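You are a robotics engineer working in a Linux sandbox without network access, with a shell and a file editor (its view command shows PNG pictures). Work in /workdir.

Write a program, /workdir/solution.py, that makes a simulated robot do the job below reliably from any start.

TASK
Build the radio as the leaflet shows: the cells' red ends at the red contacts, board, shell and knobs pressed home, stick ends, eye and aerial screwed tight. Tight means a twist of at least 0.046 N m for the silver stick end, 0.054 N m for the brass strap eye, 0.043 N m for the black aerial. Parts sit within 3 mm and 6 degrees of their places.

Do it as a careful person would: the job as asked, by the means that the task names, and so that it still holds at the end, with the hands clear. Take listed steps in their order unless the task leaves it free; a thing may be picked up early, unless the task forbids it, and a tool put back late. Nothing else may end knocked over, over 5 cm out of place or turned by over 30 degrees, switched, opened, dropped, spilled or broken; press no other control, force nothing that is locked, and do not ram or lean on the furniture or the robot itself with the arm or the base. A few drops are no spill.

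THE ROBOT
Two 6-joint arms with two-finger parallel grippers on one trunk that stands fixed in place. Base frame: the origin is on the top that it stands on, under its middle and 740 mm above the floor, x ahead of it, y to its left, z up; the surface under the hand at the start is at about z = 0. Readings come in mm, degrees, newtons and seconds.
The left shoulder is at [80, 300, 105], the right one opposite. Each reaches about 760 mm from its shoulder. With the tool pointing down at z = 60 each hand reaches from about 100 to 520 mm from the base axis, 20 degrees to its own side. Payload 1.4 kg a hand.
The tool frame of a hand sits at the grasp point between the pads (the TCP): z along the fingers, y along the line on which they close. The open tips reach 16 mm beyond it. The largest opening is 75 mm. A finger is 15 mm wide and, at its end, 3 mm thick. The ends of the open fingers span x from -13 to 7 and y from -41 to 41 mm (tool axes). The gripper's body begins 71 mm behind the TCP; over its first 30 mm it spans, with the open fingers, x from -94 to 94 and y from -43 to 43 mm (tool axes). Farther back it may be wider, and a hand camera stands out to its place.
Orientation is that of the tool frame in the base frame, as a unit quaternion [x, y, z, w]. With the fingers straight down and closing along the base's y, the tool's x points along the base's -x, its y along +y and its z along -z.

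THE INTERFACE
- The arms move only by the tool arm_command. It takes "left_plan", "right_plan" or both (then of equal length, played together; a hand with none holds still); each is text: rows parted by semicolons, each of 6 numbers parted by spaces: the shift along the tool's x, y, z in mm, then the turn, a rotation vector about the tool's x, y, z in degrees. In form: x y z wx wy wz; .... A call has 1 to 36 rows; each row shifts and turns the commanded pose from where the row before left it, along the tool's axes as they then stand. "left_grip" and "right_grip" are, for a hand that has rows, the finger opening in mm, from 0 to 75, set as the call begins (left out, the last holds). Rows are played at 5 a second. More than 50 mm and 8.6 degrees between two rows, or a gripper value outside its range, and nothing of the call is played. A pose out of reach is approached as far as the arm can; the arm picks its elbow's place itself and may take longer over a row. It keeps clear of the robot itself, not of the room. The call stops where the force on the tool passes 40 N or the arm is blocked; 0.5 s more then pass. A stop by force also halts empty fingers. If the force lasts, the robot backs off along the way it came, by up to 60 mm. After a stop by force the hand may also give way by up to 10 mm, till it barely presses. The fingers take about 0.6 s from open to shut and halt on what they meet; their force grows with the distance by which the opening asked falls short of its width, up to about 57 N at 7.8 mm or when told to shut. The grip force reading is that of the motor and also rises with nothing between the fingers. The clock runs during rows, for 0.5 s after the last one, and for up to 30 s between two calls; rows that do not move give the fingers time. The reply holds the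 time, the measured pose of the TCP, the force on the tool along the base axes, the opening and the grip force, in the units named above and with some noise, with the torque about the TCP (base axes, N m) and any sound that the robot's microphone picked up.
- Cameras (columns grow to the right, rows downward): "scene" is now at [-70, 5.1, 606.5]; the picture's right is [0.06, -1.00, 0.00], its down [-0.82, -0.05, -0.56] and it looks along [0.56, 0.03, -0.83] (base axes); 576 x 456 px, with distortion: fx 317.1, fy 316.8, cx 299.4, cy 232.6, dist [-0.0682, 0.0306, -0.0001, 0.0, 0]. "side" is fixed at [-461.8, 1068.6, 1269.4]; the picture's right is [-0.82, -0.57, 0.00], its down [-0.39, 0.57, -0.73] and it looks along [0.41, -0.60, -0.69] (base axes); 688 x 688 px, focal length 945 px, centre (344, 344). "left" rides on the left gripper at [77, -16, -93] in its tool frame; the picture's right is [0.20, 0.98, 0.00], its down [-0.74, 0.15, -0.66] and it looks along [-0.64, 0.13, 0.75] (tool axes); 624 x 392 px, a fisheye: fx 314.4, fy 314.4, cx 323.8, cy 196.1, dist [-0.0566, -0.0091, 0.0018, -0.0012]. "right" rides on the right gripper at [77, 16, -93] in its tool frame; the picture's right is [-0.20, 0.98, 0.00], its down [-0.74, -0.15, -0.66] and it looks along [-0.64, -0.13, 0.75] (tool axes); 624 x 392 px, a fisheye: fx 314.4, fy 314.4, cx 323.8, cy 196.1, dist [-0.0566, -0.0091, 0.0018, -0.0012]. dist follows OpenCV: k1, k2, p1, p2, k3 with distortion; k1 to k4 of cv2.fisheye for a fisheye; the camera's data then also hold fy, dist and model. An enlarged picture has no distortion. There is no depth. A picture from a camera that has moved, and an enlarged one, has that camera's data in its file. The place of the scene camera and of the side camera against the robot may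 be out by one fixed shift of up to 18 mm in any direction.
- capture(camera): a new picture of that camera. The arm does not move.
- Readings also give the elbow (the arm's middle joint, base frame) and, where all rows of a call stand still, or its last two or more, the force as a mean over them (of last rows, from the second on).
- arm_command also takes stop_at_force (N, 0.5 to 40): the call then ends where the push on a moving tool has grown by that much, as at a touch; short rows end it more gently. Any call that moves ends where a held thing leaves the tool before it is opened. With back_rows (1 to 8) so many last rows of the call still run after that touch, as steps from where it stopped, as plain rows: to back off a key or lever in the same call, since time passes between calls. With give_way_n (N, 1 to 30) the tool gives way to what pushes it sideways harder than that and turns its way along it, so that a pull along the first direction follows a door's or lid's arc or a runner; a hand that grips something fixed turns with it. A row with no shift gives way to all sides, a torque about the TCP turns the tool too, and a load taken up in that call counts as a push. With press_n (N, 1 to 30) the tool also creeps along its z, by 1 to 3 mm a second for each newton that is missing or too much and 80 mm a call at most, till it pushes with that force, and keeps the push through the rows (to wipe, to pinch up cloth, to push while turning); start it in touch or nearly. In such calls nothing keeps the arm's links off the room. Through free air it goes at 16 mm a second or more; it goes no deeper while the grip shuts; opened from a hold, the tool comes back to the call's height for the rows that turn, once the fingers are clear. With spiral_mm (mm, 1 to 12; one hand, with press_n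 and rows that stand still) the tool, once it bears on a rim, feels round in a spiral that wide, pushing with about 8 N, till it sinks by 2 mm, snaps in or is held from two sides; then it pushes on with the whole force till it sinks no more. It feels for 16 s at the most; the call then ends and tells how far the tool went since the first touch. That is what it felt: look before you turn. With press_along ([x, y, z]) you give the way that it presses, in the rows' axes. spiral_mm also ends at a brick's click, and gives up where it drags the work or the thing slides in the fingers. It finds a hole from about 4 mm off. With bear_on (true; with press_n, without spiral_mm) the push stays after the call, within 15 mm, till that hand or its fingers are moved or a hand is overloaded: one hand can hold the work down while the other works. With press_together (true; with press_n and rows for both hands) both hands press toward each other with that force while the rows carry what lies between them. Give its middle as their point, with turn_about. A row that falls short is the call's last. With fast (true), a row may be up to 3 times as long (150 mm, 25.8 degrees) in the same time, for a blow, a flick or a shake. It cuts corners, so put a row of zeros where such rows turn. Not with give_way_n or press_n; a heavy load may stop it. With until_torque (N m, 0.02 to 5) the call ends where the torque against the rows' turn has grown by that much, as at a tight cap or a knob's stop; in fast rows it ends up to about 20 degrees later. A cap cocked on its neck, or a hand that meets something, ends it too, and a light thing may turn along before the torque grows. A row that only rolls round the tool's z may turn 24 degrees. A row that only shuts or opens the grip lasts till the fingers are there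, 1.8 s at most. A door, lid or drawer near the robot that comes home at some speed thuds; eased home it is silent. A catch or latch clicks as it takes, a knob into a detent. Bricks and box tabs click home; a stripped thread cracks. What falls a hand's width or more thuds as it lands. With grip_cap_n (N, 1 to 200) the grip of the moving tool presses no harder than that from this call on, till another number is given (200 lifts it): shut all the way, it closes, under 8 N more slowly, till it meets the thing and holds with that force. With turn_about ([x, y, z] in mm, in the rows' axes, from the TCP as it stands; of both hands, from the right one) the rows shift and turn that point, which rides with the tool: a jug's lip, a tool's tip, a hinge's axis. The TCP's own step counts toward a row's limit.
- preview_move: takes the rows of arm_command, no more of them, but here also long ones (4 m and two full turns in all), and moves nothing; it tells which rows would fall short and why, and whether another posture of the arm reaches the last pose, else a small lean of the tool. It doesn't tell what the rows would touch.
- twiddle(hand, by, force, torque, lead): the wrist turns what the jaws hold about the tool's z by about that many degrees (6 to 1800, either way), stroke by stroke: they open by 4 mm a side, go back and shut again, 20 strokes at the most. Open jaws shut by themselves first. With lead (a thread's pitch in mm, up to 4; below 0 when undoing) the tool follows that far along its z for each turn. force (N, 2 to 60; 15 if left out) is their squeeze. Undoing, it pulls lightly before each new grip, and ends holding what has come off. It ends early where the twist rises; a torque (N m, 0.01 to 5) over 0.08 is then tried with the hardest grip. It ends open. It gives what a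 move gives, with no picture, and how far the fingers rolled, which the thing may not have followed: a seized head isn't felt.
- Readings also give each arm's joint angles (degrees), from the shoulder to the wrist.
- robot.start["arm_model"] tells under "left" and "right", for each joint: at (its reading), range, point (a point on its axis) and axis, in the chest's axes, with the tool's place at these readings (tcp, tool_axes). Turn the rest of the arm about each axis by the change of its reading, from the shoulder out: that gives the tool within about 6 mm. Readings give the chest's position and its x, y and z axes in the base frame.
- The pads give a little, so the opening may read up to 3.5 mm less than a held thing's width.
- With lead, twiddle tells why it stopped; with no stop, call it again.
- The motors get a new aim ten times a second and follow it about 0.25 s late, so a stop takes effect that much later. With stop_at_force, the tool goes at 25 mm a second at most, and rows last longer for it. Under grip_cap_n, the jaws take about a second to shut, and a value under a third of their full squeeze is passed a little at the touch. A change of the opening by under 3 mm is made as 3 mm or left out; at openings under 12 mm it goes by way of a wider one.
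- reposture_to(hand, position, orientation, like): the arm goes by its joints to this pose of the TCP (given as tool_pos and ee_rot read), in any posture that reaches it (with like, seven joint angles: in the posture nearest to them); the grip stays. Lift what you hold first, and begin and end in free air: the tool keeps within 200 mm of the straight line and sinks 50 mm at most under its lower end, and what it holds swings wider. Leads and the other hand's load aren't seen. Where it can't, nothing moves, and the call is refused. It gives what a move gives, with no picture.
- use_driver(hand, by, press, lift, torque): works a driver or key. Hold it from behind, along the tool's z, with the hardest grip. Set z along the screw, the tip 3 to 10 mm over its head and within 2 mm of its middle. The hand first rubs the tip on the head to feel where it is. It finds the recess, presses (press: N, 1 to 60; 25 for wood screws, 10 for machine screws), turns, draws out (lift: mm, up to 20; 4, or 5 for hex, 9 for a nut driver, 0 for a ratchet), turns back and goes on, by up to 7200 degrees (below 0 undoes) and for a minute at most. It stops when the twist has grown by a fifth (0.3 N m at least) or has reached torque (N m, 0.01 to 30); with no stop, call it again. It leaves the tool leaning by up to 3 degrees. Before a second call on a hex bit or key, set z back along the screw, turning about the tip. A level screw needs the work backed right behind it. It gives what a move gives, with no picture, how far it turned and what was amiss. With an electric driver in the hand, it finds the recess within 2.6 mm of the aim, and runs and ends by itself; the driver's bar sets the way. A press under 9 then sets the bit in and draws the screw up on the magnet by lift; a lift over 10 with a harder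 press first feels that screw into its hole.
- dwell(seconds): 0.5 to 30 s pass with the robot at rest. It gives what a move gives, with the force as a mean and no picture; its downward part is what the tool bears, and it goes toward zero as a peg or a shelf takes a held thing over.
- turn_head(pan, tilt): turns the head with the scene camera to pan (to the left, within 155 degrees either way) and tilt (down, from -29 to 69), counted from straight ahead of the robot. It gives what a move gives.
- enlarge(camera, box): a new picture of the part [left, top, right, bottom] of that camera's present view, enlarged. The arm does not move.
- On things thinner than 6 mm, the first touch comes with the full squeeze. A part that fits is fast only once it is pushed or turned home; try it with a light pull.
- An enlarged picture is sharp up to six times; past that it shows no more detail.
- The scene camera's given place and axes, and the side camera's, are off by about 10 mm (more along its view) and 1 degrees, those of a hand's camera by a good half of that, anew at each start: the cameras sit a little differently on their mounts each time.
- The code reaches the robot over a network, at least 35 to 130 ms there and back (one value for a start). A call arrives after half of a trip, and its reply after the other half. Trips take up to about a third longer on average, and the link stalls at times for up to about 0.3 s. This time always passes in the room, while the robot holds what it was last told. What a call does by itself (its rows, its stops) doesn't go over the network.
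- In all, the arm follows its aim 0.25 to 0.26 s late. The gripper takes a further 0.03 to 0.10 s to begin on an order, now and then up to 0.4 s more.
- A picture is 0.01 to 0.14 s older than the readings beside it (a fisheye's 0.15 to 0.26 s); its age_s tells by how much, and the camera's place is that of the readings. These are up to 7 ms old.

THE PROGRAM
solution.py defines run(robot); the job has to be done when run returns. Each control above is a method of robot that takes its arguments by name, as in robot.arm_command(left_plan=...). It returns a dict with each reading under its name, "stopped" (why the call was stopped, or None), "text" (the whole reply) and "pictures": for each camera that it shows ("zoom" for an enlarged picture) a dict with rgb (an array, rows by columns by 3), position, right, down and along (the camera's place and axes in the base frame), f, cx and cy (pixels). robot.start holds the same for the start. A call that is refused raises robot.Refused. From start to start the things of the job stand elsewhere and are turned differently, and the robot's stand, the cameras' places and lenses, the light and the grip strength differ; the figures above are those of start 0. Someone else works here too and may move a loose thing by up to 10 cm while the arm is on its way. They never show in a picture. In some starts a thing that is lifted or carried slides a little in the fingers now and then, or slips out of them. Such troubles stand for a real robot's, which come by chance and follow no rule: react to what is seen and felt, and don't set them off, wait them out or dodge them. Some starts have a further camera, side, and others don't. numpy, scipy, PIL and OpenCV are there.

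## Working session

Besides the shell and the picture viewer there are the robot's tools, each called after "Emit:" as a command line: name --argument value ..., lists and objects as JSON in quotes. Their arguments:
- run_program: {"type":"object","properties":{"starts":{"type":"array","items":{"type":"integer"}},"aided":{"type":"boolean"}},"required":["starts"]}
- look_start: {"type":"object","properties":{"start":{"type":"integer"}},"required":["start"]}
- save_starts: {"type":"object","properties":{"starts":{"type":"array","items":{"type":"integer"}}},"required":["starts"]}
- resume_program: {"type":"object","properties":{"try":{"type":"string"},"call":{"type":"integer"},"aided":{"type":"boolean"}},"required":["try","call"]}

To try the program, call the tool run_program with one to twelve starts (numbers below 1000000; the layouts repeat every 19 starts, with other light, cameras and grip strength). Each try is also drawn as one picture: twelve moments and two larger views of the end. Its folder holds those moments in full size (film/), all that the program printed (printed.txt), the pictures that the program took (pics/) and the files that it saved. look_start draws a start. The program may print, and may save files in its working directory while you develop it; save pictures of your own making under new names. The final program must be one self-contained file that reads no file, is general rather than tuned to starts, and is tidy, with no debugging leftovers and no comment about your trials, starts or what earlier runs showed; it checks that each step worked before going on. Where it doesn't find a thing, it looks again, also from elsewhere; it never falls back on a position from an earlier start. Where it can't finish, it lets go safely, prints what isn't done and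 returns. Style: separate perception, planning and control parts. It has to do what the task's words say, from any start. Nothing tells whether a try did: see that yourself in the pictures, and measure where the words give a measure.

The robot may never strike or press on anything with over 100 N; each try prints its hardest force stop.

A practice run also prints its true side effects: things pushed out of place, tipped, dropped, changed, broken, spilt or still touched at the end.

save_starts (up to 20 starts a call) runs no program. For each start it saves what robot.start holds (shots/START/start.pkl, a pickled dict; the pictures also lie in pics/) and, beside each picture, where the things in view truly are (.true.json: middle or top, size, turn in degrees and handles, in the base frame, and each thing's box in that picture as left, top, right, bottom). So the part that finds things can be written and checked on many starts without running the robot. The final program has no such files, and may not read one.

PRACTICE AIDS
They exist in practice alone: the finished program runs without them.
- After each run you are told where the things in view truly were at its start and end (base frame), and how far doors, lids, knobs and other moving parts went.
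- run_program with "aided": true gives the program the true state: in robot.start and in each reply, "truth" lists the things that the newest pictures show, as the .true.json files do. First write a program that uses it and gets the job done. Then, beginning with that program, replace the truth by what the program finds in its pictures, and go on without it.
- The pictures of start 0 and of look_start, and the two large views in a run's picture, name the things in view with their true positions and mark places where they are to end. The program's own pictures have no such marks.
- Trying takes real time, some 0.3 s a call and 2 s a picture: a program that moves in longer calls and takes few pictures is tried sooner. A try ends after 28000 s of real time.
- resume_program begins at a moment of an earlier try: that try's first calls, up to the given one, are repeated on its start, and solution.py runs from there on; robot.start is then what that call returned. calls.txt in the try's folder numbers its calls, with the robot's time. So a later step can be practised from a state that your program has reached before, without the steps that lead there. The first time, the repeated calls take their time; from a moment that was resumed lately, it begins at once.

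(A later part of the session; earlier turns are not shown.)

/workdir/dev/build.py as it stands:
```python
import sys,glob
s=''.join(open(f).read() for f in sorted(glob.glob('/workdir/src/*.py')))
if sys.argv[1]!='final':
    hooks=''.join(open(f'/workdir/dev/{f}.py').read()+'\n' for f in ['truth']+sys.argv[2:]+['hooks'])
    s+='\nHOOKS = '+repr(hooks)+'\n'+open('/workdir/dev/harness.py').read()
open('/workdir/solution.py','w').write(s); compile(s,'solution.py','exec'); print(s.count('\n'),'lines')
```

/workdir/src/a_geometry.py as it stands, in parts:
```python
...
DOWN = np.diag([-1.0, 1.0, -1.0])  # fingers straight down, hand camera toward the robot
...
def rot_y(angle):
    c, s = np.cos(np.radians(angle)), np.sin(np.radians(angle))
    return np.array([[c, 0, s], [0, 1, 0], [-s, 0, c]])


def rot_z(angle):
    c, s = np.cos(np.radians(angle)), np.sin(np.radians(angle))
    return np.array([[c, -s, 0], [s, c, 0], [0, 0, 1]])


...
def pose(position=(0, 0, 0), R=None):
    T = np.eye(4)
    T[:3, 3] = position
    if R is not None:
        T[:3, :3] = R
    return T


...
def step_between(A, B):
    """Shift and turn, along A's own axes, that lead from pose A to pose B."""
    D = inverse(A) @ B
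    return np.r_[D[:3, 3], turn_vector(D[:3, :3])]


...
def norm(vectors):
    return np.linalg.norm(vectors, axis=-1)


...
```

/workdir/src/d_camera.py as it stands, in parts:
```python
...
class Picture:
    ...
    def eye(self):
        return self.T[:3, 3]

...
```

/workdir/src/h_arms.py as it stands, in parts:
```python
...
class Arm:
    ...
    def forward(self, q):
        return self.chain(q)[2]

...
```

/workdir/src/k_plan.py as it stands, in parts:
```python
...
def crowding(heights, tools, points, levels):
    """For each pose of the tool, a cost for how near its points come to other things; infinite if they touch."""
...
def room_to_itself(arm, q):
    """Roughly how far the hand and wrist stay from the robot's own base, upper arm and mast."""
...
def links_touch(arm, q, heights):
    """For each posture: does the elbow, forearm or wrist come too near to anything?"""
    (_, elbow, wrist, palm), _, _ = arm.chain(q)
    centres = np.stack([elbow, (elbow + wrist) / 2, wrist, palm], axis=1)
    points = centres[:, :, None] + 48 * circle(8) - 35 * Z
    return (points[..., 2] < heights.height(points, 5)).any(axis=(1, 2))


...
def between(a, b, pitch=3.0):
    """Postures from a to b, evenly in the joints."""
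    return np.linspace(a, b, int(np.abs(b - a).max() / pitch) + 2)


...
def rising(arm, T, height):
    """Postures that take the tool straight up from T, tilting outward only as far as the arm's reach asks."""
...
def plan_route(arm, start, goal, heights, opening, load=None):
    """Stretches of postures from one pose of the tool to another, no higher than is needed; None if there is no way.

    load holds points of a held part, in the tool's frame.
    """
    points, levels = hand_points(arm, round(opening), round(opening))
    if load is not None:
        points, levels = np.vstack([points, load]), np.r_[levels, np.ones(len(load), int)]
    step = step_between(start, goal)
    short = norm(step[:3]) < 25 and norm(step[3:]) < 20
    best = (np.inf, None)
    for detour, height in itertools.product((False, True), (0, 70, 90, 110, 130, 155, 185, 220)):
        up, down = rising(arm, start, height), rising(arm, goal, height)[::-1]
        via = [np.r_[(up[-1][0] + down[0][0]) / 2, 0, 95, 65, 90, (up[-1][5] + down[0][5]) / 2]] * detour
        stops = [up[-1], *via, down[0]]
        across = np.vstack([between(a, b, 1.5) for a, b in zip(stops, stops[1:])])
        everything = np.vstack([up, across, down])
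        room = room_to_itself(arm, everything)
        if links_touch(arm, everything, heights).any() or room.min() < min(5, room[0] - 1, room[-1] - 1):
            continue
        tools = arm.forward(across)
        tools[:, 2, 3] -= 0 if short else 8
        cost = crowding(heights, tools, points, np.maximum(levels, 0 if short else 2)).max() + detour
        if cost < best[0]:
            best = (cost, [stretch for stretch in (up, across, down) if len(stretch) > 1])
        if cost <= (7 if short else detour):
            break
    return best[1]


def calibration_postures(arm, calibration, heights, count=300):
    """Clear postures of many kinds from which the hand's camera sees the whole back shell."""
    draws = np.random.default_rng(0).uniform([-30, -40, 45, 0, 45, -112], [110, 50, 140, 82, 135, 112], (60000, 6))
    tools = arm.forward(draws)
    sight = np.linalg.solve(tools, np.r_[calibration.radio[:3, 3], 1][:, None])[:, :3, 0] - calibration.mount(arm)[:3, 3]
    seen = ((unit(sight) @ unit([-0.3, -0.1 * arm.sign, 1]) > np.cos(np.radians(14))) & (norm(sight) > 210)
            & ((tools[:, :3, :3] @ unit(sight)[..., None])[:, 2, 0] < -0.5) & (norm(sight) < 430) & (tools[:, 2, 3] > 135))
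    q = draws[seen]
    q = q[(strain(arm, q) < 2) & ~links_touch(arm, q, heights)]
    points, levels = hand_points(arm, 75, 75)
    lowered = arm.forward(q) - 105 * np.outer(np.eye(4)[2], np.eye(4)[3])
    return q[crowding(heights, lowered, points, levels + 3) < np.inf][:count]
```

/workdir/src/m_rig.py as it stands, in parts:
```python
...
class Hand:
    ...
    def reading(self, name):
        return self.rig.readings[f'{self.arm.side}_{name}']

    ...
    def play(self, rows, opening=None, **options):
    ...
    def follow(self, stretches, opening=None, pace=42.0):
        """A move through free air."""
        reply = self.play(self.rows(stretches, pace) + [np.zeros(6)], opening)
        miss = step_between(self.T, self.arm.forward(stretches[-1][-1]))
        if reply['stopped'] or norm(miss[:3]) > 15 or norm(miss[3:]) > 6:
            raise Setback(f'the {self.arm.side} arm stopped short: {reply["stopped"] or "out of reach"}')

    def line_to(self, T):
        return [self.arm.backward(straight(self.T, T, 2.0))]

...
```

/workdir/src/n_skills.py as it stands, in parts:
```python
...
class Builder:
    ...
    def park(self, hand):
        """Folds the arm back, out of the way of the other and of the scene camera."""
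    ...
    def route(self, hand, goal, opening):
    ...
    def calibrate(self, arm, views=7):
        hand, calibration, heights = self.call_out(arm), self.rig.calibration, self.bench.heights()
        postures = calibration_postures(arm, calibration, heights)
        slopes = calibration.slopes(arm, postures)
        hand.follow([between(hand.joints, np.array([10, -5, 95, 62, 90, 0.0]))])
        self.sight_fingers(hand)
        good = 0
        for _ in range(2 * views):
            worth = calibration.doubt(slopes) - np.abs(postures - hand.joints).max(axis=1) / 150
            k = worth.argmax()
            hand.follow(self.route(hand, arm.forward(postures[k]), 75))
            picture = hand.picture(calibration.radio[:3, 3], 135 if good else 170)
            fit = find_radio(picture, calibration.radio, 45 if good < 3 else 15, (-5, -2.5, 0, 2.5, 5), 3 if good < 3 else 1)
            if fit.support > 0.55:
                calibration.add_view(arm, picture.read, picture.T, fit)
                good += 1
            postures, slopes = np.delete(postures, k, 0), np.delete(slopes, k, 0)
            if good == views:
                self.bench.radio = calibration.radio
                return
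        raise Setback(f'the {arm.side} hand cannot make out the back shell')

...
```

```bash
cd /workdir && python - <<'EOF'
s=open('src/k_plan.py').read()
a=s.index("    step = step_between(start, goal)\n    short"); b=s.index("def calibration_postures")
s=s[:a]+'''    at_ends = crowding(heights, np.array([start, goal]), points, levels).max()

    def cost_of(up, across, down):
        everything = np.vstack([up, across, down])
        room = room_to_itself(arm, everything)
        if links_touch(arm, everything, heights).any() or room.min() < min(5, room[0] - 1, room[-1] - 1):
            return np.inf
        tools = arm.forward(across)
        away = np.minimum(norm(tools[:, :3, 3] - start[:3, 3]), norm(tools[:, :3, 3] - goal[:3, 3]))
        tools[:, 2, 3] -= np.clip(away / 3 - 2, 0, 8)
        far = crowding(heights, tools[away > 30], points, np.maximum(levels, 2)).max(initial=0)
        near = crowding(heights, tools[(away > 4) & (away <= 30)], points, levels).max(initial=0)
        return max(far, near - min(at_ends, 7))

    best = (np.inf, None)
    for via, height in itertools.product([None, (0, 95, 65, 90), (15, 70, 45, 90)], (0, 70, 90, 110, 130, 155, 185, 220)):
        up, down = rising(arm, start, height), rising(arm, goal, height)[::-1]
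        halfway = (up[-1] + down[0]) / 2
        stops = [up[-1], np.r_[halfway[0], via, halfway[5]], down[0]] if via else [up[-1], down[0]]
        across = np.vstack([between(a, b, 1.5) for a, b in zip(stops, stops[1:])])
        cost = cost_of(up, across, down) + bool(via)
        if cost < best[0]:
            best = (cost, [stretch for stretch in (up, across, down) if len(stretch) > 1])
        if best[0] <= bool(via):
            break
    return best[1]


'''+s[b:]
open('src/k_plan.py','w').write(s)
s=open('src/n_skills.py').read()
s=s.replace('''            k = worth.argmax()
            hand.follow(self.route(hand, arm.forward(postures[k]), 75))
''','''            k = worth.argmax()
            stretches = plan_route(arm, hand.T, arm.forward(postures[k]), heights, 75)
            postures, slopes = np.delete(postures, k, 0), np.delete(slopes, k, 0)
            if stretches is None:
                continue
            hand.follow(stretches)
''').replace('''            postures, slopes = np.delete(postures, k, 0), np.delete(slopes, k, 0)
            if good == views''','''            if good == views''').replace("range(2 * views)","range(3 * views)")
open('src/n_skills.py','w').write(s)
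EOF
python tmp/v2.py 0 2 4 9 13 17 | grep -o "^[0-9]* legs [0-9]* [0-9]*s\|[a-z]* [a-z0-9: ]*![12]"; python dev/build.py dev aid x1
```

```text
0 legs 20 14s
swit r52:30!1
2 legs 22 18s
end r90:44 l52!1
4 legs 23 13s
end r52:30!1
9 legs 25 16s
eye l90:45 r45!1
end r52:33!1
13 legs 23 15s
swit r52:33!1
17 legs 23 15s
end r135:52!1
2073 lines
```

Emit:
run_program --starts '[0,11]' --aided true

```text
start 0: the program ran to its end; ended at 460 s after 249 calls; force stops 0; side effects: none; picture: runs/014_start0/film.png
truly, at the start (base frame, mm): yellow cell middle [173.0, -56.0, 17.0], turned 21.0 degrees; yellow cell middle [249.0, -104.0, 17.0], turned 87.0 degrees; black display middle [157.0, -147.0, 22.0], turned -92.0 degrees; purple radio module middle [260.0, -326.0, 30.0], turned -84.0 degrees; red gimbal middle [453.0, 170.0, 32.0], turned 61.0 degrees; orange switch middle [159.0, -356.0, 8.0], turned -31.0 degrees; blue gimbal middle [418.0, -317.0, 32.0], turned 173.0 degrees; orange switch middle [221.0, -184.0, 32.0], turned -15.0 degrees; green main board middle [271.0, -179.0, 15.0], turned 95.0 degrees; white front shell middle [306.0, 365.0, 21.0], turned 139.0 degrees; silver stick end middle [353.0, -224.0, 14.0], turned -101.0 degrees; black knob middle [159.0, 158.0, 16.0], turned 176.0 degrees; silver stick end middle [370.0, -308.0, 14.0], turned -109.0 degrees; black knob middle [255.0, 225.0, 16.0], turned -90.0 degrees; brass strap eye middle [310.0, 225.0, 21.0], turned -90.0 degrees; black aerial middle [405.0, -60.0, 48.0], turned -90.0 degrees
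truly, at the end (base frame, mm): yellow cell middle [205.0, 132.0, 22.0], turned -91.0 degrees; yellow cell middle [204.0, 49.0, 22.0], turned -90.0 degrees; black display middle [231.0, 90.0, 26.0], turned -90.0 degrees; purple radio module middle [320.0, 90.0, 34.0], turned 90.0 degrees; red gimbal middle [268.0, 144.0, 36.0], turned -180.0 degrees; orange switch middle [159.0, -356.0, 8.0], turned -31.0 degrees; blue gimbal middle [268.0, 36.0, 36.0], turned 90.0 degrees; orange switch middle [221.0, -184.0, 32.0], turned -15.0 degrees; green main board middle [279.0, 90.0, 24.0], turned -89.0 degrees; white front shell middle [306.0, 365.0, 21.0], turned 139.0 degrees; silver stick end middle [353.0, -224.0, 14.0], turned -101.0 degrees; black knob middle [159.0, 158.0, 16.0], turned 176.0 degrees; silver stick end middle [370.0, -308.0, 14.0], turned -109.0 degrees; black knob middle [255.0, 225.0, 16.0], turned -90.0 degrees; brass strap eye middle [310.0, 225.0, 21.0], turned -90.0 degrees; black aerial middle [405.0, -60.0, 48.0], turned -90.0 degrees
249 switch there is no clear way
real 568 cpu 53

start 11: the program ran to its end; ended at 340 s after 181 calls; force stops 0; side effects: none; picture: runs/014_start11/film.png
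truly, at the start (base frame, mm): yellow cell middle [250.0, 40.0, 17.0], turned -90.0 degrees; yellow cell middle [300.0, 40.0, 17.0], turned -90.0 degrees; black display middle [245.0, -149.0, 22.0], turned 81.0 degrees; purple radio module middle [223.0, -229.0, 30.0], turned -5.0 degrees; red gimbal middle [454.0, 130.0, 32.0], turned -131.0 degrees; orange switch middle [430.0, -36.0, 32.0], turned 153.0 degrees; blue gimbal middle [359.0, -239.0, 30.0], turned -61.0 degrees; orange switch middle [469.0, -205.0, 32.0], turned 161.0 degrees; green main board middle [310.0, -60.0, 15.0], turned -90.0 degrees; white front shell middle [313.0, 511.0, 21.0], turned 88.0 degrees; silver stick end middle [430.0, -87.0, 14.0], turned 121.0 degrees; black knob middle [245.0, 333.0, 16.0], turned 127.0 degrees; silver stick end middle [414.0, -144.0, 14.0], turned -101.0 degrees; black knob middle [310.0, 345.0, 16.0], turned 51.0 degrees; brass strap eye middle [430.0, 286.0, 16.0], turned 163.0 degrees; black aerial middle [455.0, 40.0, 48.0], turned -90.0 degrees
truly, at the end (base frame, mm): yellow cell middle [254.0, 231.0, 22.0], turned -90.0 degrees; yellow cell middle [254.0, 148.0, 22.0], turned -90.0 degrees; black display middle [324.0, -174.0, 22.0], turned 71.0 degrees; purple radio module middle [370.0, 190.0, 34.0], turned 90.0 degrees; red gimbal middle [454.0, 130.0, 32.0], turned -131.0 degrees; orange switch middle [430.0, -36.0, 32.0], turned 153.0 degrees; blue gimbal middle [359.0, -239.0, 30.0], turned -61.0 degrees; orange switch middle [469.0, -205.0, 32.0], turned 161.0 degrees; green main board middle [329.0, 190.0, 24.0], turned -90.0 degrees; white front shell middle [313.0, 511.0, 21.0], turned 88.0 degrees; silver stick end middle [429.0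, -86.0, 14.0], turned 138.0 degrees; black knob middle [245.0, 333.0, 16.0], turned 127.0 degrees; silver stick end middle [413.0, -145.0, 14.0], turned -122.0 degrees; black knob middle [310.0, 345.0, 16.0], turned 51.0 degrees; brass strap eye middle [426.0, 287.0, 16.0], turned 164.0 degrees; black aerial middle [455.0, 40.0, 48.0], turned -90.0 degrees
181 display the display is not where it was
real 415 cpu 37
```

```bash
cd /workdir && grep -n "" runs/014_start0/trace.txt | sed -n '/ survey/,$p' | cut -d: -f2- | grep -v " \. . arm_com [0-9]*  \[" | cut -c1-200 | head -130
```

```text
[  48  117.1] survey
[  48  117.1]  park
[  48  117.1]  park
[  51  129.3]  true radio [265.  90.   8.] est [265.87  89.15   8.  ]
[  51  129.3] line_up main board 0
[  51  129.3]  leg right slant 0 last False cost 18.1 take [ 273. -180.   28.] put [312. -48.  29.] q [ 25.   9. 118.  55.  88.  18.]
[  51  129.3]  park
[  52  135.5]   . r arm_com 21 {'right_grip': 48.0} [ 275.51 -176.6    74.6 ] F [-0.6, -0.1, 0.7] w 47.9 0.1  
[  53  135.5]  saw main board 0.77 [ 270.4 -179.2   15.3] up [-0.01 -0.    1.  ] vs truth [-0.4  0.7  0.3]
[  53  135.5]  leg right slant 0 last False cost 14.6 take [ 273. -179.   29.] put [312. -48.  29.] q [ 25.   9. 118.  55.  88.  18.]
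[  53  135.5]  park
[  53  135.5] take main board
[  54  138.8]   . r arm_com 3 {'right_grip': 34.0} [ 271.61 -177.89   66.93] F [0.2, 0.1, 0.6] w 33.8 0.1  
[  59  145.0]   . r arm_com 1 {'grip_cap_n': 30.0, 'right_grip': 0.0} [ 272.95 -178.93   28.28] F [0.1, -0.1, -0.4] w 23.0 27.5  
[  60  146.4] set_down
[  62  149.6]  held main board 0.68 moved [-0.5   0.07  0.11] [-0.49 -0.19  0.06] vs truth [0.5 0.1 0.2]
[  65  153.3]   . r arm_com 1 {'right_grip': 29.0} [311.66 -49.19  27.4 ] F [1.4, 1.2, 0.4] w 29.2 0.0  
[  66  155.1]   . r arm_com 6 {'right_grip': 34.0} [312.51 -49.11  70.83] F [-0.3, -0.4, -0.7] w 34.2 0.2  
[  66  155.1] line_up main board 0
[  66  155.1]  leg left slant 0 last True cost 3.6 take [313. -48.  29.] put [277.  89.  38.] q [ 60.  41.  71.  68.  91. -66.]
[  66  155.1]  park
[  68  169.2]   . l arm_com 36 {'left_grip': 48.0} [314.06 -49.43  76.72] F [-0.9, 3.2, 0.0] w 47.9 0.0  
[  69  169.9]   . l arm_com 1 {'left_grip': 48.0} [314.06 -49.53  76.62] F [-0.7, 1.8, -0.1] w 47.9 0.1  
[  70  169.9]  saw main board 0.74 [312.  -49.6  15.7] up [-0. -0.  1.] vs truth [1.6 0.4 0.7]
[  70  169.9]  leg left slant 0 last True cost 0.1 take [314. -48.  29.] put [277.  89.  38.] q [ 60.  41.  71.  69.  91. -66.]
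[  70  169.9]  park
[  70  169.9] take main board
[  71  171.5]   . l arm_com 3 {'left_grip': 34.0} [313.37 -46.38  65.46] F [-1.0, 0.5, 0.3] w 33.8 0.0  
[  76  177.5]   . l arm_com 1 {'grip_cap_n': 30.0, 'left_grip': 0.0} [314.23 -48.5   30.02] F [0.6, -1.3, -0.5] w 23.0 27.8  
[  77  178.9] insert 0
[  77  178.9]  aim 0
[  79  184.8]   held main board 0.84 moved [-0.3   0.17 -1.41] [ 0.69 -0.16 -0.15] vs truth [ 1.2  0.4 -0.6]
[  79  184.8]   radio seen off by [0.53 0.36 0.48] [-0.   -0.    0.19]
[  83  188.6]   held main board 0.74 moved [ 0.39  0.05 -0.58] [ 0.05 -0.11 -0.01] vs truth [1.5 0.4 0.2]
[  83  188.6]   radio seen off by [0.84 0.49 0.46] [-0.    0.01  0.22]
[  87  194.3]   . l arm_com 6 {'stop_at_force': 10} [278.55  89.22  37.44] F [-0.7, 0.8, 2.4] w 23.0 27.5  
[  88  196.8]   . l arm_com 10 {'press_n': 25} [276.12  90.05  33.18] F [1.6, 1.6, 25.2] w 23.0 27.8  heard: snap
[  89  197.8]   . l arm_com 1 {'left_grip': 29.0} [276.33  87.69  32.79] F [2.2, 0.3, 24.7] w 29.2 0.0  
[  91  199.5]  radio seen off by [0.5  0.59 1.08] [0.12 0.06 0.1 ]
[  91  199.5]  check main board (array([ 0.07, -0.07, -0.18, -0.1 , -0.06,  0.64]), np.float64(0.8177192863835266)) seat vs truth [0. 0. 0.]
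[  91  199.5] line_up cell 0
[  91  199.5]  leg left slant 90 last True cost 8.5 take [173. -57.  31.] put [206. 131.  36.] q [66. 25. 95. 60. 91. 91.]
[  91  199.5]  park
[  92  202.8]   . l arm_com 11 {'left_grip': 42.0} [173.04 -53.99  76.16] F [-0.1, 0.0, 1.6] w 42.1 0.0  
[  93  202.8]  saw cell 0.84 [174.7 -56.4  16. ] up [ 1.   -0.   -0.01] vs truth [ 1.4  0.1 -1. ]
[  93  202.8]  leg left slant 90 last True cost -0.3 take [175. -56.  30.] put [206. 131.  36.] q [65. 25. 96. 60. 91. 91.]
[  93  202.8]  park
[  93  202.8] take cell
[  94  204.4]   . l arm_com 3 {'left_grip': 28.0} [175.38 -55.09  65.54] F [-1.5, 1.0, 0.0] w 28.1 0.0  
[  99  210.6]   . l arm_com 1 {'grip_cap_n': 30.0, 'left_grip': 0.0} [174.05 -57.81  28.83] F [-0.9, 0.9, -0.4] w 16.9 27.8  
[ 100  212.0] insert 0
[ 100  212.0]  aim 0
[ 102  216.7]   held cell 0.57 moved [-0.01  0.35 -0.98] [-0.24  0.54 -0.  ] vs truth [ 1.5  0.4 -1.3]
[ 102  216.7]   radio seen off by [0.91 0.93 0.25] [ 0.11 -0.09  0.17]
[ 106  220.4]   held cell 0.55 moved [ 0.19  0.07 -0.32] [0.26 0.   0.  ] vs truth [-0.1 -0.1  0. ]
[ 106  220.4]   radio seen off by [-0.05  0.08  0.51] [ 0.19 -0.12 -0.07]
[ 110  226.3]   . l arm_com 8 {'stop_at_force': 10} [205.89 131.47  37.17] F [-0.2, 0.7, 1.1] w 16.9 27.3  
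[ 111  227.3]   . l arm_com 1 {'left_grip': 23.0} [205.71 131.38  36.25] F [-1.4, 1.5, -0.3] w 23.0 0.0  
[ 113  229.1]  radio seen off by [-0.32  0.39  0.68] [-0.03 -0.07 -0.06]
[ 113  229.1]  check cell (array([-1.05,  0.07,  0.23, -0.6 , -0.7 ,  0.  ]), np.float64(0.9290183456166932)) seat vs truth [0.  0.  0.5]
[ 113  229.1] line_up cell 1
[ 113  229.1]  leg right slant 122 last False cost 21.8 take [ 249. -113.   30.] put [194. 235.  29.] q [ 35.  -9. 137.  33.  63. -49.]
[ 113  229.1]  park
[ 115  244.5]   . r arm_com 28 {'right_grip': 42.0} [ 246.81 -136.82   67.35] F [0.4, 0.0, 0.1] w 42.1 0.2  
[ 116  244.5]  saw cell 0.92 [ 249.7 -103.7   16.6] up [1. 0. 0.] vs truth [ 0.6  1.1 -0.4]
[ 116  244.5]  leg right slant 108 last False cost 15.5 take [ 250. -108.   30.] put [397.  27.  30.] q [ 42.  -0. 127.  42.  75. -45.]
[ 116  244.5]  park
[ 117  247.7]   . r arm_com 4 {'right_grip': 42.0} [ 250.12 -120.12   72.26] F [-0.6, -0.2, -0.9] w 42.1 0.1  
[ 118  247.7]  saw cell 0.78 [ 250.  -104.2   16.3] up [ 1.  0. -0.] vs truth [ 0.8  0.6 -0.7]
[ 118  247.7]  leg right slant 108 last False cost 15.5 take [ 250. -108.   29.] put [397.  27.  30.] q [ 42.  -0. 127.  42.  75. -45.]
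[ 118  247.7]  park
[ 118  247.7] take cell
[ 119  250.1]   . r arm_com 3 {'right_grip': 28.0} [ 248.83 -120.58   65.12] F [-1.2, -0.2, 1.0] w 28.1 0.2  
[ 124  256.1]   . r arm_com 1 {'grip_cap_n': 30.0, 'right_grip': 0.0} [ 250.85 -108.84   29.47] F [-2.0, -1.1, -0.5] w 16.9 28.0  
[ 125  257.5] set_down
[ 127  260.0]  held cell 0.55 moved [-1.11 -0.07 -0.09] [ 0.36  0.17 -0.  ] vs truth [-0.3  1.5 -0.2]
[ 132  266.4]   . r arm_com 1 {'right_grip': 23.0} [396.78  27.14  27.82] F [2.1, 2.7, -0.1] w 22.7 0.0  
[ 133  268.2]   . r arm_com 6 {'right_grip': 28.0} [387.09  17.51  70.3 ] F [-0.2, -0.3, -1.3] w 27.7 0.1  
[ 133  268.2] line_up cell 1
[ 133  268.2]  leg left slant 90 last True cost 2.5 take [401.  31.  31.] put [206.  47.  36.] q [33. 42. 70. 69. 92. 77.]
[ 133  268.2]  park
[ 135  279.2]   . l arm_com 18 {'left_grip': 42.0} [405.63  30.72  79.98] F [-4.5, 3.2, -1.8] w 41.8 0.0  
[ 136  279.2]  saw cell 0.86 [403.1  28.9  16.6] up [1. 0. 0.] vs truth [ 1.5  0.3 -0.4]
[ 136  279.2]  leg left slant 90 last True cost 1.8 take [403.  29.  30.] put [206.  47.  36.] q [33. 42. 69. 70. 92. 77.]
[ 136  279.2]  park
[ 136  279.2] take cell
[ 137  280.7]   . l arm_com 3 {'left_grip': 28.0} [402.95  29.47  65.83] F [1.1, -0.7, 0.4] w 28.1 0.1  
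[ 142  286.7]   . l arm_com 1 {'grip_cap_n': 30.0, 'left_grip': 0.0} [404.48  27.7   31.73] F [0.1, 0.3, 0.3] w 16.6 27.7  
[ 143  288.1] insert 1
[ 143  288.1]  aim 1
[ 145  293.4]   held cell 0.52 moved [ 1.15  0.24 -0.86] [-0.29  0.26  0.  ] vs truth [ 0.9 -0.3 -0.6]
[ 145  293.4]   radio seen off by [0.1  0.22 0.6 ] [0.05 0.02 0.03]
[ 148  296.0]   held cell 0.55 moved [ 0.22  0.01 -0.37] [ 0.11 -0.16 -0.  ] vs truth [ 0.3 -0.4 -0.2]
[ 148  296.0]   radio seen off by [0.36 0.17 0.62] [ 0.15 -0.05 -0.03]
[ 152  301.7]   . l arm_com 7 {'stop_at_force': 10} [205.5   45.72  42.43] F [0.7, 0.4, 0.8] w 16.6 27.9  
[ 153  302.7]   . l arm_com 1 {'left_grip': 23.0} [205.6   45.82  42.23] F [0.8, -0.1, 1.3] w 22.7 0.0  
[ 155  304.5]  radio seen off by [0.4  0.53 0.87] [ 0.07 -0.03  0.05]
[ 155  304.5]  check cell (array([-1.58,  0.28, -0.34,  0.33,  0.27, -0.  ]), np.float64(0.8834891078525196)) seat vs truth [ 1.  -1.   0.5]
[ 155  304.5] line_up radio module 0
[ 155  304.5]  leg right slant 15 last True cost 8.9 take [ 259. -324.   37.] put [321.  86.  41.] q [ -7. -12. 135.  56. 103.  75.]
[ 155  304.5]  park
[ 157  315.9]   . r arm_com 15 {'right_grip': 50.0} [ 262.12 -307.2    83.41] F [0.4, -0.3, 0.1] w 49.7 0.1  
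[ 158  315.9]  saw radio module 0.81 [ 260.3 -327.    29.8] up [0.01 0.01 1.  ] vs truth [ 1.  -0.2 -0.2]
[ 158  315.9]  leg right slant 15 last True cost 5.5 take [ 260. -324.   37.] put [321.  86.  41.] q [ -7. -12. 135.  56. 103.  76.]
[ 158  315.9]  park
[ 158  315.9] take radio module
[ 159  318.0]   . r arm_com 3 {'right_grip': 36.0} [ 256.87 -313.79   71.77] F [0.7, -1.3, 0.4] w 35.6 0.1  
[ 164  324.0]   . r arm_com 1 {'grip_cap_n': 30.0, 'right_grip': 0.0} [ 259.99 -323.87   36.53] F [0.8, 0.0, 0.0] w 25.2 28.2  
[ 165  325.4] insert 0
[ 165  325.4]  aim 0
[ 167  332.5]   held radio module 0.73 moved [-0.53  0.08 -0.37] [ 0.46 -0.37 -0.36] vs truth [-0.8  1.5  0.8]
[ 167  332.5]   radio seen off by [-0.76  0.6   0.82] [0.01 0.14 0.26]
[ 172  337.6]   held radio module 0.69 moved [ 0.16  0.02 -0.26] [ 0.07 -0.2   0.03] vs truth [-0.2  0.7  1.4]
[ 172  337.6]   radio seen off by [-0.41  0.52  0.79] [0.1  0.13 0.23]
[ 176  343.3]   . r arm_com 7 {'stop_at_force': 10} [320.23  86.81  40.69] F [2.7, 3.7, 3.6] w 25.2 28.1  
[ 177  344.3]   . r arm_com 1 {'right_grip': 31.0} [319.27  85.19  38.79] F [1.8, 2.3, 0.6] w 31.3 0.0  
[ 179  346.0]  radio seen off by [ 1.4  -0.49  0.99] [ 0.09  0.16 -0.05]
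[ 179  346.0]  check radio module (array([-0.36,  0.51,  0.76,  0.31, -0.52,  0.08]), np.float64(0.7637436145055498)) seat vs truth [ 0.   0.  -0.4]
[ 179  346.0] line_up display 0
[ 179  346.0]  leg right slant 0 last True cost 3.1 take [ 157. -147.   37.] put [233.  89.  41.] q [ 45. -10. 134.  58.  87.  45.]
[ 179  346.0]  park
[ 180  351.0]   . r arm_com 20 {'right_grip': 75.0} [ 156.46 -149.28   83.52] F [1.3, 0.9, 0.0] w 74.5 0.1  
[ 181  351.0]  saw display 0.84 [ 157.9 -147.3   22. ] up [0.   0.01 1.  ] vs truth [ 0.9  0.2 -0. ]
[ 181  351.0]  leg right slant 0 last True cost -0.4 take [ 158. -147.   37.] put [233.  89.  41.] q [ 45. -10. 134.  57.  88.  46.]
[ 181  351.0]  park
[ 181  351.0] take display
[ 182  353.2]   . r arm_com 3 {'right_grip': 64.0} [ 157.32 -147.31   73.58] F [0.0, -0.3, -0.1] w 63.7 0.1  
[ 187  359.2]   . r arm_com 1 {'grip_cap_n': 30.0, 'right_grip': 0.0} [ 157.66 -147.53   36.38] F [0.6, 1.0, -0.6] w 53.3 25.3  
[ 188  360.6] insert 0
[ 188  360.6]  aim 0
```

```bash
cd /workdir && grep "^\[ 1[345][0-9] " runs/014_start0/trace.txt | cut -c1-170 | sed -n 14,50p; head -c 1500 runs/014_start0/calls.txt; ls runs/014_start0
```

```text
[ 137  280.7]   . l arm_com 3 {'left_grip': 28.0} [402.95  29.47  65.83] F [1.1, -0.7, 0.4] w 28.1 0.1  
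[ 138  282.0]   . l arm_com 4  [403.56  28.86  41.14] F [-0.1, -0.3, 0.6] w 28.1 0.0  
[ 139  283.2]   . l arm_com 3  [403.51  28.58  30.54] F [1.1, -0.7, 1.4] w 28.1 0.1  
[ 140  284.4]   . l arm_com 3  [403.    29.33  27.25] F [1.0, -0.5, -0.6] w 28.1 0.1  
[ 141  285.6]   . l arm_com 3  [404.67  27.99  32.52] F [-2.7, 1.8, -0.7] w 28.1 0.1  
[ 142  286.7]   . l arm_com 1 {'grip_cap_n': 30.0, 'left_grip': 0.0} [404.48  27.7   31.73] F [0.1, 0.3, 0.3] w 16.6 27.7  
[ 143  288.1]   . l arm_com 4  [403.99  28.44  53.03] F [0.6, 0.2, -0.9] w 16.6 28.2  
[ 143  288.1] insert 1
[ 143  288.1]  aim 1
[ 144  293.4]    . l arm_com 23  [206.29  46.37  75.47] F [0.6, -0.1, 0.2] w 16.6 28.0  
[ 145  293.4]   held cell 0.52 moved [ 1.15  0.24 -0.86] [-0.29  0.26  0.  ] vs truth [ 0.9 -0.3 -0.6]
[ 145  293.4]   radio seen off by [0.1  0.22 0.6 ] [0.05 0.02 0.03]
[ 146  294.9]    . l arm_com 3  [204.85  45.65  62.45] F [-0.7, -0.9, 0.6] w 16.6 28.0  
[ 147  296.0]    . l arm_com 3  [205.4   45.89  58.57] F [-0.2, 0.3, 0.1] w 16.6 28.1  
[ 148  296.0]   held cell 0.55 moved [ 0.22  0.01 -0.37] [ 0.11 -0.16 -0.  ] vs truth [ 0.3 -0.4 -0.2]
[ 148  296.0]   radio seen off by [0.36 0.17 0.62] [ 0.15 -0.05 -0.03]
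[ 149  297.4]    . l arm_com 3  [205.79  45.98  52.09] F [0.3, 0.5, 0.3] w 16.6 27.9  
[ 150  298.6]    . l arm_com 3  [206.5   45.69  51.51] F [1.3, -2.3, 0.3] w 16.6 28.2  
[ 151  299.8]    . l arm_com 3  [205.69  45.69  51.8 ] F [1.3, -1.6, -0.9] w 16.6 28.1  
[ 152  301.7]   . l arm_com 7 {'stop_at_force': 10} [205.5   45.72  42.43] F [0.7, 0.4, 0.8] w 16.6 27.9  
[ 153  302.7]   . l arm_com 1 {'left_grip': 23.0} [205.6   45.82  42.23] F [0.8, -0.1, 1.3] w 22.7 0.0  
[ 154  304.5]   . l arm_com 6  [205.98  45.41  85.52] F [0.9, 0.6, -1.7] w 22.7 0.1  
[ 155  304.5]  radio seen off by [0.4  0.53 0.87] [ 0.07 -0.03  0.05]
[ 155  304.5]  check cell (array([-1.58,  0.28, -0.34,  0.33,  0.27, -0.  ]), np.float64(0.8834891078525196)) seat vs truth [ 1.  -1.   0.5]
[ 155  304.5] line_up radio module 0
[ 155  304.5]  leg right slant 15 last True cost 8.9 take [ 259. -324.   37.] put [321.  86.  41.] q [ -7. -12. 135.  56. 103.  75.]
[ 155  304.5]  park
[ 156  312.2]    . l arm_com 33  [340.12 349.89 440.18] F [-0.4, 1.0, 0.6] w 22.7 0.0  
[ 157  315.9]   . r arm_com 15 {'right_grip': 50.0} [ 262.12 -307.2    83.41] F [0.4, -0.3, 0.1] w 49.7 0.1  
[ 158  315.9]  saw radio module 0.81 [ 260.3 -327.    29.8] up [0.01 0.01 1.  ] vs truth [ 1.  -0.2 -0.2]
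[ 158  315.9]  leg right slant 15 last True cost 5.5 take [ 260. -324.   37.] put [321.  86.  41.] q [ -7. -12. 135.  56. 103.  76.]
[ 158  315.9]  park
[ 158  315.9] take radio module
[ 159  318.0]   . r arm_com 3 {'right_grip': 36.0} [ 256.87 -313.79   71.77] F [0.7, -1.3, 0.4] w 35.6 0.1  
1 5.6 s arm_command
2 10.8 s arm_command
3 10.9 s enlarge
4 13.9 s enlarge
5 20.8 s arm_command
6 21.8 s arm_command
7 22.5 s arm_command
8 22.6 s enlarge
9 23.8 s arm_command
10 24.5 s arm_command
11 24.6 s enlarge
12 27.3 s arm_command
13 27.4 s enlarge
14 37.7 s arm_command
15 38.6 s arm_command
16 38.7 s enlarge
17 45.7 s arm_command
18 45.8 s enlarge
19 49.0 s arm_command
20 49.0 s enlarge
21 55.0 s arm_command
22 55.1 s enlarge
23 59.1 s arm_command
24 59.1 s enlarge
25 64.2 s arm_command
26 64.3 s enlarge
27 71.1 s arm_command
28 75.8 s arm_command
29 76.9 s arm_command
30 77.7 s arm_command
31 77.8 s enlarge
32 78.9 s arm_command
33 79.7 s arm_command
34 79.8 s enlarge
35 83.4 s arm_command
36 83.4 s enlarge
37 90.3 s arm_command
38 90.3 s enlarge
39 97.6 s arm_command
40 97.7 s enlarge
41 101.3 s arm_command
42 101.4 s enlarge
43 105.1 s arm_command
44 105.2 s enlarge
45 112.2 s arm_command
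46 112.2 s enlarge
47 117.1 s arm_command
48 117.2 s enlarge
49 126.5 s arm_command
50 129.3 s arm_command
51 129.3 s capture
52 135.5 s arm_command
53 135.5 s enlarge
54 138.8 s arm_command
55 140.4 s arm_command
56 141.5 s arm_command
57 142.7 s arm_command
58 143.8 s arm_command
59 145.0 s arm_command
60 146.4 s arm_command
61 149.6 s arm_command
62 149.7 s enlarge
63 151.2 s arm_command
64 152.4 s arm_command
65 153.3 s arm_command
66 155.1 s arm_command
67 161.3 s arm_command
68 169.2 s arm_command
69 169.9 s arm_command
70 170.0 s enlarge
71 171.5 s arm_command
72 172.8 s arcal.pkl
calls.txt
film
film.png
keep
look
pics
printed.txt
solution.py
trace.txt
```

```bash
cd /workdir && cat > dev/x3.py <<'EOF'
def dev_run(robot):
    b=Builder(robot); out=[]; rng=np.random.default_rng(int(robot.start['left_force'][0]*10+100))
    L,R=b.rig.hands.values()
    def go(h,rows,tag,**k):
        p0=h.read_pose; r=h.play(rows,**k); out.append(dict(tag=tag,side=h.arm.side,rows=np.array(rows),p0=p0,p1=h.read_pose,t=r['t'],F=h.reading('force'),q=h.reading('joint angles'),text=r['text']))
    for h,p in ((L,(400,60,110)),(R,(280,-130,110))):
        h.follow(h.line_to(pose(p,rot_z(-40*-h.arm.sign)@DOWN@rot_y(0))))
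        z=[np.zeros(6)]
        for _ in range(3): go(h,z,'idle')
        for ax in (2,0,1):
            for s in (10,.6,.6,-.6,-.6,-.6,-.6,2,-2,-10,3,-3):
                go(h,[np.eye(6)[ax]*s]+2*z,f'step{ax}')
                if abs(s)>1: go(h,z,'idle')
        for n in range(14):
            go(h,[np.r_[rng.normal(0,3,3),0,0,0]]+3*z,'rand')
        b.park(h)
    pickle.dump(out,open('moves.pkl','wb'))
EOF
python dev/build.py dev x3
```

```text
2073 lines
```

Emit:
run_program --starts '[0]' --aided true

```text
start 0: the program ran to its end; ended at 2 s after 1 calls; force stops 0; side effects: none; picture: runs/015_start0/film.png
truly, at the start (base frame, mm): yellow cell middle [173.0, -56.0, 17.0], turned 21.0 degrees; yellow cell middle [249.0, -104.0, 17.0], turned 87.0 degrees; black display middle [157.0, -147.0, 22.0], turned -92.0 degrees; purple radio module middle [260.0, -326.0, 30.0], turned -84.0 degrees; red gimbal middle [453.0, 170.0, 32.0], turned 61.0 degrees; orange switch middle [159.0, -356.0, 8.0], turned -31.0 degrees; blue gimbal middle [418.0, -317.0, 32.0], turned 173.0 degrees; orange switch middle [221.0, -184.0, 32.0], turned -15.0 degrees; green main board middle [271.0, -179.0, 15.0], turned 95.0 degrees; white front shell middle [306.0, 365.0, 21.0], turned 139.0 degrees; silver stick end middle [353.0, -224.0, 14.0], turned -101.0 degrees; black knob middle [159.0, 158.0, 16.0], turned 176.0 degrees; silver stick end middle [370.0, -308.0, 14.0], turned -109.0 degrees; black knob middle [255.0, 225.0, 16.0], turned -90.0 degrees; brass strap eye middle [310.0, 225.0, 21.0], turned -90.0 degrees; black aerial middle [405.0, -60.0, 48.0], turned -90.0 degrees
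truly, at the end (base frame, mm): yellow cell middle [173.0, -56.0, 17.0], turned 21.0 degrees; yellow cell middle [249.0, -104.0, 17.0], turned 87.0 degrees; black display middle [157.0, -147.0, 22.0], turned -92.0 degrees; purple radio module middle [260.0, -326.0, 30.0], turned -84.0 degrees; red gimbal middle [453.0, 170.0, 32.0], turned 61.0 degrees; orange switch middle [159.0, -356.0, 8.0], turned -31.0 degrees; blue gimbal middle [418.0, -317.0, 32.0], turned 173.0 degrees; orange switch middle [221.0, -184.0, 32.0], turned -15.0 degrees; green main board middle [271.0, -179.0, 15.0], turned 95.0 degrees; white front shell middle [306.0, 365.0, 21.0], turned 139.0 degrees; silver stick end middle [353.0, -224.0, 14.0], turned -101.0 degrees; black knob middle [159.0, 158.0, 16.0], turned 176.0 degrees; silver stick end middle [370.0, -308.0, 14.0], turned -109.0 degrees; black knob middle [255.0, 225.0, 16.0], turned -90.0 degrees; brass strap eye middle [310.0, 225.0, 21.0], turned -90.0 degrees; black aerial middle [405.0, -60.0, 48.0], turned -90.0 degrees
Traceback (most recent call last):
  File "solution.py", line 2071, in run
    try: (G.get('dev_run') or _run)(Spy(robot))
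         ~~~~~~~~~~~~~~~~~~~~~~~~~~^^^^^^^^^^^^
  File "<string>", line 26, in dev_run
  File "solution.py", line 1694, in follow
    raise Setback(f'the {self.arm.side} arm stopped short: {reply["stopped"] or "out of reach"}')
<run_path>.Setback: the left arm stopped short: out of reach

real 2 cpu 1
```

```bash
cd /workdir && sed -i 's/(400,60,110)/(360,90,105)/' dev/x3.py && python dev/build.py dev x3
```

```text
2073 lines
```

Emit:
run_program --starts '[0]' --aided true

```text
start 0: the program ran to its end; ended at 170 s after 146 calls; force stops 0; side effects: none; picture: runs/016_start0/film.png
truly, at the start (base frame, mm): yellow cell middle [173.0, -56.0, 17.0], turned 21.0 degrees; yellow cell middle [249.0, -104.0, 17.0], turned 87.0 degrees; black display middle [157.0, -147.0, 22.0], turned -92.0 degrees; purple radio module middle [260.0, -326.0, 30.0], turned -84.0 degrees; red gimbal middle [453.0, 170.0, 32.0], turned 61.0 degrees; orange switch middle [159.0, -356.0, 8.0], turned -31.0 degrees; blue gimbal middle [418.0, -317.0, 32.0], turned 173.0 degrees; orange switch middle [221.0, -184.0, 32.0], turned -15.0 degrees; green main board middle [271.0, -179.0, 15.0], turned 95.0 degrees; white front shell middle [306.0, 365.0, 21.0], turned 139.0 degrees; silver stick end middle [353.0, -224.0, 14.0], turned -101.0 degrees; black knob middle [159.0, 158.0, 16.0], turned 176.0 degrees; silver stick end middle [370.0, -308.0, 14.0], turned -109.0 degrees; black knob middle [255.0, 225.0, 16.0], turned -90.0 degrees; brass strap eye middle [310.0, 225.0, 21.0], turned -90.0 degrees; black aerial middle [405.0, -60.0, 48.0], turned -90.0 degrees
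truly, at the end (base frame, mm): yellow cell middle [173.0, -56.0, 17.0], turned 21.0 degrees; yellow cell middle [249.0, -104.0, 17.0], turned 87.0 degrees; black display middle [157.0, -147.0, 22.0], turned -92.0 degrees; purple radio module middle [260.0, -326.0, 30.0], turned -84.0 degrees; red gimbal middle [453.0, 170.0, 32.0], turned 61.0 degrees; orange switch middle [159.0, -356.0, 8.0], turned -31.0 degrees; blue gimbal middle [418.0, -317.0, 32.0], turned 173.0 degrees; orange switch middle [221.0, -184.0, 32.0], turned -15.0 degrees; green main board middle [271.0, -179.0, 15.0], turned 95.0 degrees; white front shell middle [306.0, 365.0, 21.0], turned 139.0 degrees; silver stick end middle [353.0, -224.0, 14.0], turned -101.0 degrees; black knob middle [159.0, 158.0, 16.0], turned 176.0 degrees; silver stick end middle [370.0, -308.0, 14.0], turned -109.0 degrees; black knob middle [255.0, 225.0, 16.0], turned -90.0 degrees; brass strap eye middle [310.0, 225.0, 21.0], turned -90.0 degrees; black aerial middle [405.0, -60.0, 48.0], turned -90.0 degrees
real 108 cpu 1
```

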